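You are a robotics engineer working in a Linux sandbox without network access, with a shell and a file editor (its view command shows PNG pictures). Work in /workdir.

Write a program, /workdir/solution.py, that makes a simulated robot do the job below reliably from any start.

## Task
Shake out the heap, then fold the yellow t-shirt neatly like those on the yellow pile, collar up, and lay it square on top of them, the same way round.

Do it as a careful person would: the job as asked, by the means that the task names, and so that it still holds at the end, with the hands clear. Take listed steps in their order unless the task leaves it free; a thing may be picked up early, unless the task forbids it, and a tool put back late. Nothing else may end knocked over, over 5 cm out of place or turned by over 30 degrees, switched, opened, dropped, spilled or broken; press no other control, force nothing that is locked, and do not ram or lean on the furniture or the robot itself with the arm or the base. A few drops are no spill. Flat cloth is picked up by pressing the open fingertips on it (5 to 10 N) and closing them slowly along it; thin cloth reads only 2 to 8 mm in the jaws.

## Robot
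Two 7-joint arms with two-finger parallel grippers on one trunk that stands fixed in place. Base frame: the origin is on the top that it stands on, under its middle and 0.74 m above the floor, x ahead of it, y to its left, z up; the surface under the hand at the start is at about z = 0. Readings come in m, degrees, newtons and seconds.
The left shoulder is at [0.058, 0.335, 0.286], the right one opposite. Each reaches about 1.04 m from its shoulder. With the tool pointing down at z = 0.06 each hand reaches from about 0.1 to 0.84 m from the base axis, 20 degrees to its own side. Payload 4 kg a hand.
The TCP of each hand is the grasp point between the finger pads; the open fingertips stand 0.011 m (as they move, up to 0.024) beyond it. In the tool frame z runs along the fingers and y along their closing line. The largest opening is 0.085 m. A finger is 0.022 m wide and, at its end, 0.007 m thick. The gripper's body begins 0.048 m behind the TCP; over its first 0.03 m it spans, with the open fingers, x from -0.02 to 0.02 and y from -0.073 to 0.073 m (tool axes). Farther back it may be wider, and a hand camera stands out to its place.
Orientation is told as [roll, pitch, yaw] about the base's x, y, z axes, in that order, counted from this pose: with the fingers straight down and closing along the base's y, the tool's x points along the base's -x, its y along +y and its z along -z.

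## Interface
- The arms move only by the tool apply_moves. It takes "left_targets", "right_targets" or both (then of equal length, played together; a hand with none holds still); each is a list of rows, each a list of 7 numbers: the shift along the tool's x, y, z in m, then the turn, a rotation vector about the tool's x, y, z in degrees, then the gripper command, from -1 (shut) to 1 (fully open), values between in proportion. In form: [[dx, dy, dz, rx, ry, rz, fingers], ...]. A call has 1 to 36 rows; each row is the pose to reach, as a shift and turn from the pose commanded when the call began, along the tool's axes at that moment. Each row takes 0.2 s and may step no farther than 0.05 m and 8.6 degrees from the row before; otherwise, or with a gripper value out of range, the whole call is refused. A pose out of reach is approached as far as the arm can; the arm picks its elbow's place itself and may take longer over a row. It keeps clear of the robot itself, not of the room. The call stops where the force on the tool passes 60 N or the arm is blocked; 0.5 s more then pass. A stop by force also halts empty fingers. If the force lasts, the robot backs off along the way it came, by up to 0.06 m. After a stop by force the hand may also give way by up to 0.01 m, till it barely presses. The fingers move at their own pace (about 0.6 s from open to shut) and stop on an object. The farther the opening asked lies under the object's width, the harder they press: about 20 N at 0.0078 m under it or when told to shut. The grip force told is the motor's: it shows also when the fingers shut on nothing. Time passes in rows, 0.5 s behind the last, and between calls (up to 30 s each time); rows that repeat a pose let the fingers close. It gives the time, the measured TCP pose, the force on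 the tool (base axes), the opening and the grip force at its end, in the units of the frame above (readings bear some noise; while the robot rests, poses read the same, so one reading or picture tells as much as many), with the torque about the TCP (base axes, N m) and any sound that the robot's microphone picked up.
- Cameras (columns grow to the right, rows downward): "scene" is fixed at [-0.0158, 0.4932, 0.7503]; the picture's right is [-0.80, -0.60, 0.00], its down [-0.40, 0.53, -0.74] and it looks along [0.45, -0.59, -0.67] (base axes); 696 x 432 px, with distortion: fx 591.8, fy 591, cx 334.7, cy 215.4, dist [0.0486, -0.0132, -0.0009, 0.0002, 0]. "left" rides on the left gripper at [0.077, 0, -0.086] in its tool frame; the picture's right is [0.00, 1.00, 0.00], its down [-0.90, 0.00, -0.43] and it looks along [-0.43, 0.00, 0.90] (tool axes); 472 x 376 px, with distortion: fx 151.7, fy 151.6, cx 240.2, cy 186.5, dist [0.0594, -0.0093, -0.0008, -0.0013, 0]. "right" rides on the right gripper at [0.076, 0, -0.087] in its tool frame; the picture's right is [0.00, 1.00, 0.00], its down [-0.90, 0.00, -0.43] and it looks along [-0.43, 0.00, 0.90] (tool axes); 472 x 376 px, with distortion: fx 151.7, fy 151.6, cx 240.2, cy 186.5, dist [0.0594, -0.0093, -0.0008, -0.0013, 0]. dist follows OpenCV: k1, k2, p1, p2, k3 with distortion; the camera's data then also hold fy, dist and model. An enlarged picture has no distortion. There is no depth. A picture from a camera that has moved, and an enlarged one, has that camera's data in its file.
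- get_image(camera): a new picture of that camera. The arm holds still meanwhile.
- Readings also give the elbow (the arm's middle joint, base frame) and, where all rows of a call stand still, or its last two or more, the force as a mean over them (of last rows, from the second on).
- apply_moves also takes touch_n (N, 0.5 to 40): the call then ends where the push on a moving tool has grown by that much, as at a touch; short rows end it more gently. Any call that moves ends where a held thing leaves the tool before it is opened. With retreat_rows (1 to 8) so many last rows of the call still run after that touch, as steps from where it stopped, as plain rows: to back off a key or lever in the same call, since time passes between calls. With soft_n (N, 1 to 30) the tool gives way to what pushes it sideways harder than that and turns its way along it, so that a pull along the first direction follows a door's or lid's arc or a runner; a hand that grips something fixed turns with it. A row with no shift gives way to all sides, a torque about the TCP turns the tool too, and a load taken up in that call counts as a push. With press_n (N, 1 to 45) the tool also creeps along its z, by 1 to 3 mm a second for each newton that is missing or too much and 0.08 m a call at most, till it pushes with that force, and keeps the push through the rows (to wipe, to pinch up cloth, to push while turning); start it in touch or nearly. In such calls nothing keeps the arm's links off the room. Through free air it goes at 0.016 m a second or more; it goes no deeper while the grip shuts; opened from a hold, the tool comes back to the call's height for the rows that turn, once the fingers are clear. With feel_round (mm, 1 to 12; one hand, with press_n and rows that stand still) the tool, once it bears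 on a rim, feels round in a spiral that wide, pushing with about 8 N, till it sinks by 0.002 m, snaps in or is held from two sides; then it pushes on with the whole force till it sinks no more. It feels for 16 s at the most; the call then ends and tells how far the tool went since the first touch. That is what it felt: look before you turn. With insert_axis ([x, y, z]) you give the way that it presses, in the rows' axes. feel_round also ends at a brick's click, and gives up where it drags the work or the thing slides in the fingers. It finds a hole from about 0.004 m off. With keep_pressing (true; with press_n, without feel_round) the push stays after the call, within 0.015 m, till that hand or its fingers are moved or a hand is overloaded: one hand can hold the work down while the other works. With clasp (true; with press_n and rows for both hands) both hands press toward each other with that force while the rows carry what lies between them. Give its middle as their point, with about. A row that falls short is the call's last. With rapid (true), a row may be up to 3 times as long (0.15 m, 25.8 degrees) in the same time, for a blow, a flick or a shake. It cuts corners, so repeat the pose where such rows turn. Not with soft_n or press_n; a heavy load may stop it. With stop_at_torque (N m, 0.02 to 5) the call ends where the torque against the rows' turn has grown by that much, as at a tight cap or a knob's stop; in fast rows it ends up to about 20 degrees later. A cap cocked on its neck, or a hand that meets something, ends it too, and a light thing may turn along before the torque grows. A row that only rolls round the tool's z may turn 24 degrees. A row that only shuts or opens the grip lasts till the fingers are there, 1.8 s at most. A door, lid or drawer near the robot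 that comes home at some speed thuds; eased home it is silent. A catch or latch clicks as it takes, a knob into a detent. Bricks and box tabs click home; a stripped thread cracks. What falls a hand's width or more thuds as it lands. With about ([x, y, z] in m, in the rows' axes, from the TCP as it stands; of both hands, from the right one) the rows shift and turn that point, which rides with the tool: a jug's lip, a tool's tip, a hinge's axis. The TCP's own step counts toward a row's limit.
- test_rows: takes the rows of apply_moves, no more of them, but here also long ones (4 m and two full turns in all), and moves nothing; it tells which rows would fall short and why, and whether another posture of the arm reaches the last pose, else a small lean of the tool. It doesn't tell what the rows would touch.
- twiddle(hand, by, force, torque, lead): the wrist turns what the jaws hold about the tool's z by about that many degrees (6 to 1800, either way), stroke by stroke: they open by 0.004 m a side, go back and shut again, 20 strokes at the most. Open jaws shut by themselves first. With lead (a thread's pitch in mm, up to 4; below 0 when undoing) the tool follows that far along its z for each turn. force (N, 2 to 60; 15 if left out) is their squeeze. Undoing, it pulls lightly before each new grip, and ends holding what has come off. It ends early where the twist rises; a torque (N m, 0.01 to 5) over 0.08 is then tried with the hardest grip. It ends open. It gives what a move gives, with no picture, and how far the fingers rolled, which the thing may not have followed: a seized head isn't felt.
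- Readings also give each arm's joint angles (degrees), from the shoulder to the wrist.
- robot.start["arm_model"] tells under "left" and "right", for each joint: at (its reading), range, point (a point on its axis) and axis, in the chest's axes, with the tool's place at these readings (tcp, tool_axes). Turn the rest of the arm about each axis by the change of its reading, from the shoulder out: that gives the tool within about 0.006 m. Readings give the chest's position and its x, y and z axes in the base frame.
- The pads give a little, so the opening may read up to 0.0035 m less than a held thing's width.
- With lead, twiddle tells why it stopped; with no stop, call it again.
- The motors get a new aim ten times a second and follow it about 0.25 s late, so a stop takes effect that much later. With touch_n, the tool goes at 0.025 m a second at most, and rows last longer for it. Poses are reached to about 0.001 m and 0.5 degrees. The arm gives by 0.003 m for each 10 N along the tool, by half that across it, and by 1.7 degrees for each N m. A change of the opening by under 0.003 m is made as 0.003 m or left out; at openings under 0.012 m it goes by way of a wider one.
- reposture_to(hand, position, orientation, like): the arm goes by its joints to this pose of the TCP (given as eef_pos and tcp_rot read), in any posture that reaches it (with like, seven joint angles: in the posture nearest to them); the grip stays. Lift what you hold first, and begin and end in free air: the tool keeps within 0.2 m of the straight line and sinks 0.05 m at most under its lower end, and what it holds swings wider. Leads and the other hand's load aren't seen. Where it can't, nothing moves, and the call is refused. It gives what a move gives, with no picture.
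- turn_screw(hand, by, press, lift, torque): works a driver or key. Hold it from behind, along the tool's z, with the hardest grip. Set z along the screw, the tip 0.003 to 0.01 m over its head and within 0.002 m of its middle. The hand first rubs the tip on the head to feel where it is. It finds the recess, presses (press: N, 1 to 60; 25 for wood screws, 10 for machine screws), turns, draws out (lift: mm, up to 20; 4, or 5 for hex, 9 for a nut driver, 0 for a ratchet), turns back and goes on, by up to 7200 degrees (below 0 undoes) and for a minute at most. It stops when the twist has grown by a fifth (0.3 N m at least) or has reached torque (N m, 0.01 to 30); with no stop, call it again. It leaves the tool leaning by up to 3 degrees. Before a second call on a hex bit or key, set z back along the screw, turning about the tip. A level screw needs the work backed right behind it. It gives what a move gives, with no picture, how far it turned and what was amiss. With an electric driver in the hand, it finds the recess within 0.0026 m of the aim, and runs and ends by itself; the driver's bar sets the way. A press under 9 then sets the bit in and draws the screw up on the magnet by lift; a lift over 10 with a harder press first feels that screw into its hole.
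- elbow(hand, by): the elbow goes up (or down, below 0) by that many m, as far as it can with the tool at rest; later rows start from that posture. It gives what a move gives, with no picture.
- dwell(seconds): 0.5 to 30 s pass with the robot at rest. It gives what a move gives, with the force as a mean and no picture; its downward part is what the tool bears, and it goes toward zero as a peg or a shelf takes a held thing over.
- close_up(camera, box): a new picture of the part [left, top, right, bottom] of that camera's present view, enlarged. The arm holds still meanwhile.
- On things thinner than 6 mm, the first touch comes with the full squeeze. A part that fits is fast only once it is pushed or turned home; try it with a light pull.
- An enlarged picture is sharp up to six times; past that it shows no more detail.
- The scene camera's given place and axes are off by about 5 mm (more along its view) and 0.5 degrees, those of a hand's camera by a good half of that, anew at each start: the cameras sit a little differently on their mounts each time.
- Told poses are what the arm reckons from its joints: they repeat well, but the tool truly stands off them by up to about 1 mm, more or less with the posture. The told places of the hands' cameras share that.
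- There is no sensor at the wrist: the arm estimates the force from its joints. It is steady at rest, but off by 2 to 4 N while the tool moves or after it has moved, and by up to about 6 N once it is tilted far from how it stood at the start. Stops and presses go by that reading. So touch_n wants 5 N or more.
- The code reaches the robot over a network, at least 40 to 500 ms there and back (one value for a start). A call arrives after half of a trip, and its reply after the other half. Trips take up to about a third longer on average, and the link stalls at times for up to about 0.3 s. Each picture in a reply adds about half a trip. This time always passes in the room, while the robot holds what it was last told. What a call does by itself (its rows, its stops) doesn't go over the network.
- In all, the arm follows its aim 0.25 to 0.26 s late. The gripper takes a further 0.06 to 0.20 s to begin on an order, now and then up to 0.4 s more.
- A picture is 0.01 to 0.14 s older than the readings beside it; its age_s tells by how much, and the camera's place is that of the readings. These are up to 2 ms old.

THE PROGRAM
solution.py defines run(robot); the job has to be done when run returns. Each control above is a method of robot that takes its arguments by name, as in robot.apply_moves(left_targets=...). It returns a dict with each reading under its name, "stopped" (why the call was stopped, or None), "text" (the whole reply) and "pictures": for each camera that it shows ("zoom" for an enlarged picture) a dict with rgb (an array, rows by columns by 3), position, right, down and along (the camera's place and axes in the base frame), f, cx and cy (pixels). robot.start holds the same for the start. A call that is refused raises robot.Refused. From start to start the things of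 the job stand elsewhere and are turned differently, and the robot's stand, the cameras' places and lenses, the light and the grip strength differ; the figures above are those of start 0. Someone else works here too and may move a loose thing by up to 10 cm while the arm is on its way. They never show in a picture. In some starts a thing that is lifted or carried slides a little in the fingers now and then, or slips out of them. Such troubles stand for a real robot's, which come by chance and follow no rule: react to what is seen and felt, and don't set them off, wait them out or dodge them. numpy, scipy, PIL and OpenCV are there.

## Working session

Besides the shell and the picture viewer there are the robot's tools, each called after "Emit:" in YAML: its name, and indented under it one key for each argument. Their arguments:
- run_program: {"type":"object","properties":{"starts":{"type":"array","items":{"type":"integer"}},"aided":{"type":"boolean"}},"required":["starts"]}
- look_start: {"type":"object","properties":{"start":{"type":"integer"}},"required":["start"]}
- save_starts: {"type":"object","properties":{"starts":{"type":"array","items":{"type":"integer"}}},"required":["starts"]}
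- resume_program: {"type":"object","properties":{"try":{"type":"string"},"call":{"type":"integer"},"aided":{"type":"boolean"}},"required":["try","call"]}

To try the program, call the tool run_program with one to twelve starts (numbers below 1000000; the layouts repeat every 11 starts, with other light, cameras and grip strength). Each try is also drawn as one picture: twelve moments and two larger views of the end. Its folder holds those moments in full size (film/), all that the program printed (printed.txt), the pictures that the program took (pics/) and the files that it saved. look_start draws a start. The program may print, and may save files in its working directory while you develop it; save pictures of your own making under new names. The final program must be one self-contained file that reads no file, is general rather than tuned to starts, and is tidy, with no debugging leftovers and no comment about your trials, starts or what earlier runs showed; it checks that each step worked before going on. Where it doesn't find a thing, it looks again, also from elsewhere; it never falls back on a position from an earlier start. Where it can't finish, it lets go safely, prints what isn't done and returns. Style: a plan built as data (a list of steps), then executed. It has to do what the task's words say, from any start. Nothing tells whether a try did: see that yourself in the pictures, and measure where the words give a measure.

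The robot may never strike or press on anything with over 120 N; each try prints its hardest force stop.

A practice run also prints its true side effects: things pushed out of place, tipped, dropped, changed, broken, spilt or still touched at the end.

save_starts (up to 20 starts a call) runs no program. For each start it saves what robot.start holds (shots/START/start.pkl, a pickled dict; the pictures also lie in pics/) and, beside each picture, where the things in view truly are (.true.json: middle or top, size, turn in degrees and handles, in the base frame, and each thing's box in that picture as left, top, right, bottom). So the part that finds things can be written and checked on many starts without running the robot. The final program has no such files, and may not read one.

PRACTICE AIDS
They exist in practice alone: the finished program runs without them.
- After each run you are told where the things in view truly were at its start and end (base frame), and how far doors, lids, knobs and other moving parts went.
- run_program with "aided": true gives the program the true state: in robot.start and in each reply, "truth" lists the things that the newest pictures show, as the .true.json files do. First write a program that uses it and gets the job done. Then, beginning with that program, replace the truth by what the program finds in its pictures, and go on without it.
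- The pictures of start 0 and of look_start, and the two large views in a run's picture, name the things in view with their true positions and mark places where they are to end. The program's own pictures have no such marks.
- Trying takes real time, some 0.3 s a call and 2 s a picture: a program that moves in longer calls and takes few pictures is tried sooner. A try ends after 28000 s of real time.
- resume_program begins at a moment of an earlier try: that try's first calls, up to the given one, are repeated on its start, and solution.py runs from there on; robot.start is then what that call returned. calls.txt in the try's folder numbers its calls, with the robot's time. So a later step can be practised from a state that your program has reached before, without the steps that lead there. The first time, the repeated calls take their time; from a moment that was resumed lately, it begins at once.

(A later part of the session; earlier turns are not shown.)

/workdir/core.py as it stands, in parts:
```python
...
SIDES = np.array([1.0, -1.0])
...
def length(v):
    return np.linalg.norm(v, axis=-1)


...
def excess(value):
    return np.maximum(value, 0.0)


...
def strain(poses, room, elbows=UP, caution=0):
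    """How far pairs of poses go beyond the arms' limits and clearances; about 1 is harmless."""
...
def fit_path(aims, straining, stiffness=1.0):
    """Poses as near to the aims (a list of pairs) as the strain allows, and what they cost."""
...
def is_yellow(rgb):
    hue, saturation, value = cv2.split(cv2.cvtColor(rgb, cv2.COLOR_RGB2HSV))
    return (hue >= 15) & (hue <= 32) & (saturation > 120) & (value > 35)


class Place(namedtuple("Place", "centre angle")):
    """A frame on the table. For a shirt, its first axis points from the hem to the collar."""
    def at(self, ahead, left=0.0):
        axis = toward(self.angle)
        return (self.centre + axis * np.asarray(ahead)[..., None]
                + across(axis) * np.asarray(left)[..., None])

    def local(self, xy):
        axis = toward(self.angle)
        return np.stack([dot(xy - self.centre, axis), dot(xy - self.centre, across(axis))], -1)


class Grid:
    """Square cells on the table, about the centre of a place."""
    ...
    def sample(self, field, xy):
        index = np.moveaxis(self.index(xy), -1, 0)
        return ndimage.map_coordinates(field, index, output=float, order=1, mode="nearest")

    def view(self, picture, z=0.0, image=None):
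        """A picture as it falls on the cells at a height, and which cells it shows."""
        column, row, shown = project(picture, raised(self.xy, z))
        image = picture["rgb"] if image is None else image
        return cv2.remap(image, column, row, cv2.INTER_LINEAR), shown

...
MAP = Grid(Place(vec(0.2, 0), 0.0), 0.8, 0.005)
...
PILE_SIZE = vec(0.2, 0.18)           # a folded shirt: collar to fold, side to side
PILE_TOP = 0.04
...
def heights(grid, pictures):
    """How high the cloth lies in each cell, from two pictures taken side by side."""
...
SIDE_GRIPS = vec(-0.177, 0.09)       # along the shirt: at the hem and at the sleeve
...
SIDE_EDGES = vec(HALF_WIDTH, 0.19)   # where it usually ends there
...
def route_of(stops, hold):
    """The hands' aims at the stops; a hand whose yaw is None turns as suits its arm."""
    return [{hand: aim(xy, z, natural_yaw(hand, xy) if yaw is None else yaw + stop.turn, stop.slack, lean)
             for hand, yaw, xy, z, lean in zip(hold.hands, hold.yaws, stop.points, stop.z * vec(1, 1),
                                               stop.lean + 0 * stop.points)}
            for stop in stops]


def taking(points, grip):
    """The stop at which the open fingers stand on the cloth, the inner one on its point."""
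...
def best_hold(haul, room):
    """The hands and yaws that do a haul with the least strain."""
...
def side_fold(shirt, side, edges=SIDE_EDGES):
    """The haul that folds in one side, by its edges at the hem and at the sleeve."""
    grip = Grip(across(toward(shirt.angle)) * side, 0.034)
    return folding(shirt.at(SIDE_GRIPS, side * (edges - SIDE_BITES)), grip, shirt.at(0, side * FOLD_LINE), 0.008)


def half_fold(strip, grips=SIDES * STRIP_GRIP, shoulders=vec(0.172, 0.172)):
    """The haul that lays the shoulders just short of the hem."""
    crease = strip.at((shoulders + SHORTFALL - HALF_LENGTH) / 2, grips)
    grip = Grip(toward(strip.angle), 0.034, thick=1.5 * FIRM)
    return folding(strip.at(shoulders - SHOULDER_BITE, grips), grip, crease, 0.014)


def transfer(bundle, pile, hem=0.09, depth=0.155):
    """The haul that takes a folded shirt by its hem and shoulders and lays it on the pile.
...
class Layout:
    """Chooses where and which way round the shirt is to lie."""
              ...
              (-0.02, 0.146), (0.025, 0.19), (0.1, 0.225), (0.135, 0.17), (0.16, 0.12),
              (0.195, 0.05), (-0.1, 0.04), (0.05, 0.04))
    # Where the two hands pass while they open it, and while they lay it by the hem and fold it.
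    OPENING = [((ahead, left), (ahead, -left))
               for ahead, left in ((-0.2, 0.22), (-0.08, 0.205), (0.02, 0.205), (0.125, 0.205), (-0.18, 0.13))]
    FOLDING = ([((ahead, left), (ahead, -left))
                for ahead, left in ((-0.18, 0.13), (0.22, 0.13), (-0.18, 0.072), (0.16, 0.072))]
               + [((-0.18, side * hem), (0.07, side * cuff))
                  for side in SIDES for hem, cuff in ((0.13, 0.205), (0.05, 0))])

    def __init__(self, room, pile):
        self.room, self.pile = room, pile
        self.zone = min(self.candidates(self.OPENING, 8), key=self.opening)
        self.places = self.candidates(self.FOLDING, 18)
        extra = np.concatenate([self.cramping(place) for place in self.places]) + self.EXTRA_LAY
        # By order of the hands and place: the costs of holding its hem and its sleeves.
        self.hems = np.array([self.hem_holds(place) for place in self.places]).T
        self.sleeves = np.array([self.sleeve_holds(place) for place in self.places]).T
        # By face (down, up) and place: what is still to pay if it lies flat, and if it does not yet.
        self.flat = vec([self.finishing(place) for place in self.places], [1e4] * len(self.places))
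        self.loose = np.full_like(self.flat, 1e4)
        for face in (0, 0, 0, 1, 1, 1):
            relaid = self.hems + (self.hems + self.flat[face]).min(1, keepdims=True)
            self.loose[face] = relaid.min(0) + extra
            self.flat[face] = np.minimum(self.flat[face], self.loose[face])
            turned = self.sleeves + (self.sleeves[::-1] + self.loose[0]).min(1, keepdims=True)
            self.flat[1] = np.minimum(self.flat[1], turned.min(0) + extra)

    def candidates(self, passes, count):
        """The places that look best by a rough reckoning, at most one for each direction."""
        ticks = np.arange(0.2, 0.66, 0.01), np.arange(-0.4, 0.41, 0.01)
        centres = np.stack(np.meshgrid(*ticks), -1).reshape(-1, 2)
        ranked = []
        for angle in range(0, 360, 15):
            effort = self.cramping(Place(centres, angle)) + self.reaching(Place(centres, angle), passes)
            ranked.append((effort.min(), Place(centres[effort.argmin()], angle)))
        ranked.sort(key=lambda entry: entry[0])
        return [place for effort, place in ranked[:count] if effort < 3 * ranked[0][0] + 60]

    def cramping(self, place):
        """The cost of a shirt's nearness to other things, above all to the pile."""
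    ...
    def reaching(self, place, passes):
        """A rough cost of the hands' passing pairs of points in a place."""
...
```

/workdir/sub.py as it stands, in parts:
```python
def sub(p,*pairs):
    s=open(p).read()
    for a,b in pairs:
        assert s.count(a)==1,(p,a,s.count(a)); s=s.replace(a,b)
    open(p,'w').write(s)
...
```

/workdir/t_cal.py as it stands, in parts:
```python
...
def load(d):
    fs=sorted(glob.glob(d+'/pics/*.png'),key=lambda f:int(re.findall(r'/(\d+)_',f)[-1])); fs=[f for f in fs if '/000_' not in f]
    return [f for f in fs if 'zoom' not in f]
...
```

```bash
cd /workdir && export OMP_NUM_THREADS=1 OPENBLAS_NUM_THREADS=1 && cat > ed.py <<'E'
from sub import *
sub('src/g_layout.py',
('''                  for side in SIDES for hem, cuff in ((0.13, 0.205), (0.05, 0))])
''','''                  for side in SIDES for hem, cuff in ((0.13, 0.205), (0.05, 0))])
    # The edges beside which a finger comes down for the side folds.
    EDGES = [(ahead, side * left) for side in SIDES for ahead, left in zip(SIDE_GRIPS, SIDE_EDGES)]
'''),
("self.candidates(self.FOLDING, 18)","self.candidates(self.FOLDING, 18, self.EDGES)"),
("def candidates(self, passes, count):","def candidates(self, passes, count, edges=()):"),
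('''            effort = self.cramping(Place(centres, angle)) + self.reaching(Place(centres, angle), passes)
''','''            places = Place(centres, angle)
            effort = self.cramping(places) + self.reaching(places, passes)
            for edge in edges:
                effort += (excess(0.025 - MAP.sample(self.room.from_pile, places.at(*edge))) / 0.002) ** 2
'''))
E
python3 ed.py && ./build.sh && cat > t_lay2.py <<'E'
import sys,pickle,glob,multiprocessing as mp
from core import *
def one(k):
    room,pile,c,_=pickle.load(open(glob.glob(f'runs/0*_start{k}/room.pkl')[-1],'rb')); L=Layout(room,pile); pickle.dump(L,open(f'tmp/layS{k}.pkl','wb'))
    s=f'{k} ({k%11})'; tot=L.flat[0]+L.hems.min(0)
    for i in np.argsort(tot)[:2]:
        p=L.places[i]; h=transfer(Place(p.at(-.105),p.angle+180),pile); hs=[side_fold(p, side) for side in SIDES]+[half_fold(p),h]; hold=best_hold(h,room)
        s+=f' | {tot[i]:.0f} {p.centre.round(2)} {p.angle} {[round(best_hold(x,room).cost) for x in hs]}'
        if hold.hands:
            st=route_of([taking(h.points,h.grip)],hold)[0]; q,_=fit_path([[st[0],st[1]]],partial(strain,room=room)); off=q[0]-[st[0].pose,st[1].pose]
            s+=f' yaw{abs(off[:,3]).max():.0f} lean{length(off[:,4:]).max():.0f} st{strain(q,room).max():.1f}'
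    return s+f' up {(L.hems+L.flat[1]).min():.0f}'
if __name__=='__main__': print('\n'.join(mp.Pool(2).map(one,[int(a) for a in sys.argv[1:]],1)))
E
time python3 t_lay2.py 193 215 226 188 221 232 196 229 223 214 230 228
```

```text
193 (6) | 50 [ 0.37 -0.09] 210 [15, 1, 13, 5] yaw1 lean0 st0.6 | 138 [ 0.42 -0.08] 195 [46, 3, 19, 4] yaw0 lean2 st0.5 up 314
215 (6) | 144 [ 0.34 -0.07] 195 [27, 1, 56, 4] yaw0 lean0 st0.5 | 203 [ 0.33 -0.11] 210 [9, 378, 23, 8] yaw1 lean5 st0.4 up 413
226 (6) | 126 [ 0.34 -0.07] 195 [17, 1, 58, 4] yaw0 lean0 st0.5 | 181 [ 0.34 -0.11] 210 [9, 296, 21, 8] yaw1 lean5 st0.4 up 422
188 (1) | 71 [0.39 0.21] 120 [7, 8, 18, 27] yaw1 lean7 st2.0 | 94 [0.38 0.18] 210 [1, 5, 25, 187] yaw16 lean19 st3.3 up 127
221 (1) | 55 [0.39 0.22] 120 [8, 9, 15, 8] yaw1 lean5 st0.9 | 76 [0.38 0.18] 210 [1, 5, 26, 187] yaw16 lean19 st3.3 up 104
232 (1) | 52 [0.4  0.21] 120 [6, 9, 12, 11] yaw3 lean7 st1.0 | 72 [0.38 0.18] 210 [1, 5, 26, 190] yaw16 lean19 st3.3 up 94
196 (9) | 60 [0.4  0.23] 120 [8, 15, 14, 17] yaw2 lean6 st0.9 | 81 [0.38 0.18] 210 [1, 5, 25, 191] yaw16 lean19 st3.3 up 98
229 (9) | 55 [0.4  0.23] 120 [8, 13, 15, 13] yaw1 lean5 st0.8 | 76 [0.33 0.16] 225 [1, 2, 20, 232] yaw10 lean14 st3.6 up 96
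223 (3) | 82 [ 0.35 -0.1 ] 240 [31, 20, 4, 10] yaw2 lean5 st0.5 | 100 [0.48 0.1 ] 165 [8, 23, 40, 20] yaw3 lean9 st1.4 up 134
214 (5) | 41 [ 0.43 -0.06] 240 [4, 3, 10, 12] yaw2 lean6 st0.9 | 41 [ 0.36 -0.13] 225 [7, 2, 5, 9] yaw1 lean5 st0.4 up 113
230 (10) | 47 [ 0.4  -0.07] 195 [9, 1, 21, 5] yaw0 lean0 st0.5 | 86 [ 0.25 -0.07] 255 [11, 93, 12, 29] yaw3 lean12 st1.9 up 190
228 (8) | 39 [ 0.34 -0.06] 210 [2, 2, 19, 7] yaw0 lean0 st0.5 | 49 [ 0.39 -0.06] 195 [6, 1, 22, 6] yaw0 lean0 st0.5 up 102
real	3m11.268s
user	6m14.176s
sys	0m0.276s
```

```bash
cd /workdir && export OMP_NUM_THREADS=1 OPENBLAS_NUM_THREADS=1 && cp tmp/finals2.pkl tmp/finals035.pkl && python3 t_f2.py 037 && cp tmp/finals2.pkl tmp/finals037.pkl && cat > t_sz2.py <<'E'
import pickle,sys
from core import *
for f in sys.argv[1:]:
  for name,pic,b,pile in pickle.load(open(f,'rb')):
    grid=Grid(pile,.11,.001); th=heights(grid,(pic,b))-PILE_TOP; loc=pile.local(grid.xy)
    m=(th>.004)&is_yellow(grid.view(pic,.055)[0])
    L=m[:,(abs(loc[0,:,1])<.06)].sum(0)*grid.cell; W=m[(abs(loc[:,0,0])<.06)].sum(1)*grid.cell
    print(name,'L',np.quantile(L,[.5,.8]).round(3),'W',np.quantile(W,[.5,.8]).round(3),'q98 %.3f'%np.quantile(th[(PILE_SIZE/2-abs(loc)).min(-1)>.028],.98))
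E
python3 t_sz2.py tmp/finals037.pkl tmp/finals035.pkl; sed -n '/^class Grid/,/^MAP/p' src/a_base.py src/c_see.py src/d_room.py | head -50
```

```text
037_start222.280 q98 0.038 med 0.026 cr 0.044 sq 0.91 over [-0.011 -0.001] [-0.     0.001] -3 []
037_start223.227 q98 0.060 med 0.038 cr 0.240 sq 0.81 over [ 0.01  -0.002] [-0.01   0.023] None ['askew', 'overhanging', 'lumpy', 'creased']
037_start225.265 q98 0.038 med 0.026 cr 0.030 sq 0.90 over [0.001 0.01 ] [-0.01   0.011] 4 []
037_start227.245 q98 0.034 med 0.028 cr 0.033 sq 0.91 over [ 0.006 -0.   ] [-0.014  0.001] 0 []
037_start231.238 q98 0.058 med 0.034 cr 0.138 sq 0.87 over [-0.011  0.001] [-0.009  0.006] 1 ['lumpy']
037_start232.292 q98 0.038 med 0.030 cr 0.051 sq 0.87 over [-0.007  0.01 ] [-0.002 -0.003] 0 []
037_start222.280 L [0.179 0.182] W [0.175 0.176] q98 0.038
037_start223.227 L [0.162 0.171] W [0.189 0.192] q98 0.060
037_start225.265 L [0.183 0.184] W [0.19  0.191] q98 0.038
037_start227.245 L [0.184 0.186] W [0.174 0.177] q98 0.034
037_start231.238 L [0.169 0.173] W [0.176 0.181] q98 0.058
037_start232.292 L [0.176 0.184] W [0.177 0.18 ] q98 0.038
035_start197.156 L [0.169 0.173] W [0.169 0.17 ] q98 0.042
035_start198.194 L [0.179 0.183] W [0.184 0.186] q98 0.044
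035_start199.198 L [0.173 0.18 ] W [0.175 0.176] q98 0.044
035_start199.414 L [0.166 0.178] W [0.17 0.17] q98 0.046
035_start199.552 L [0.176 0.179] W [0.181 0.182] q98 0.040
035_start200.206 L [0.174 0.178] W [0.172 0.176] q98 0.038
035_start201.208 L [0.169 0.174] W [0.161 0.162] q98 0.040
035_start202.162 L [0.171 0.176] W [0.172 0.173] q98 0.040
035_start203.195 L [0.152 0.169] W [0.176 0.177] q98 0.050
035_start203.345 L [0.164 0.168] W [0.171 0.173] q98 0.048
035_start203.477 L [0.168 0.171] W [0.168 0.171] q98 0.048
035_start203.623 L [0.17  0.174] W [0.169 0.173] q98 0.040
035_start204.173 L [0.164 0.176] W [0.168 0.17 ] q98 0.048
035_start204.590 L [0.175 0.178] W [0.185 0.187] q98 0.042
035_start205.235 L [0.184 0.19 ] W [0.173 0.177] q98 0.044
035_start206.220 L [0.168 0.171] W [0.172 0.173] q98 0.050
035_start206.406 L [0.184 0.189] W [0.17  0.173] q98 0.052
035_start206.688 L [0.167 0.171] W [0.175 0.177] q98 0.046
035_start206.863 L [0.172 0.175] W [0.165 0.169] q98 0.052
035_start206.999 L [0.175 0.177] W [0.166 0.17 ] q98 0.050
035_start207.208 L [0.162 0.168] W [0.165 0.167] q98 0.044
035_start208.305 L [0.171 0.175] W [0.174 0.175] q98 0.042
class Grid:
    """Square cells on the table, about the centre of a place."""

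    def __init__(self, place, half, cell):
        self.place, self.half, self.cell = place, half, cell
        self.ticks = np.arange(-half, half + cell / 2, cell)
        self.xy = place.at(*np.meshgrid(self.ticks, self.ticks, indexing="ij"))

    def index(self, xy):
        return (self.place.local(xy) + self.half) / self.cell

    def sample(self, field, xy):
        index = np.moveaxis(self.index(xy), -1, 0)
        return ndimage.map_coordinates(field, index, output=float, order=1, mode="nearest")

    def view(self, picture, z=0.0, image=None):
        """A picture as it falls on the cells at a height, and which cells it shows."""
        column, row, shown = project(picture, raised(self.xy, z))
        image = picture["rgb"] if image is None else image
        return cv2.remap(image, column, row, cv2.INTER_LINEAR), shown

    def clearance(self, mask):
        """The distance of each cell from the mask, below zero inside it."""
        if not mask.any():
            return np.full(mask.shape, 2 * self.half)
        return self.cell * (ndimage.distance_transform_edt(~mask)
                            - ndimage.distance_transform_edt(mask))


def camera_axes(picture):
    return vec(picture["right"], picture["down"], picture["along"])


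def corrected(picture, error):
    """A picture with its camera shifted and turned (in radians) along its own axes."""
    axes = camera_axes(picture)
    right, down, along = Rotation.from_rotvec(error[3:]).as_matrix().T @ axes
    return dict(picture, position=picture["position"] + error[:3] @ axes, right=right, down=down, along=along)


def shared_corners(grid, pair):
    """The two rays, each in its camera's axes, to corners that two pictures show near the table."""
    images, both = [], True
    for picture in pair:
        light = brightness(picture)
        image, shown = grid.view(picture, 0.005, (light - blur(light, 8)) * 150 + 128)
        images.append(np.clip(image, 0, 255).astype(np.uint8))
        both &= shown & (length(grid.xy - picture["position"][:2]) < 0.5)
    starts = cv2.goodFeaturesToTrack(images[0], 60, 0.08, 8, blockSize=7,
                                     mask=morph(both, cv2.MORPH_ERODE, 7).astype(np.uint8))
```

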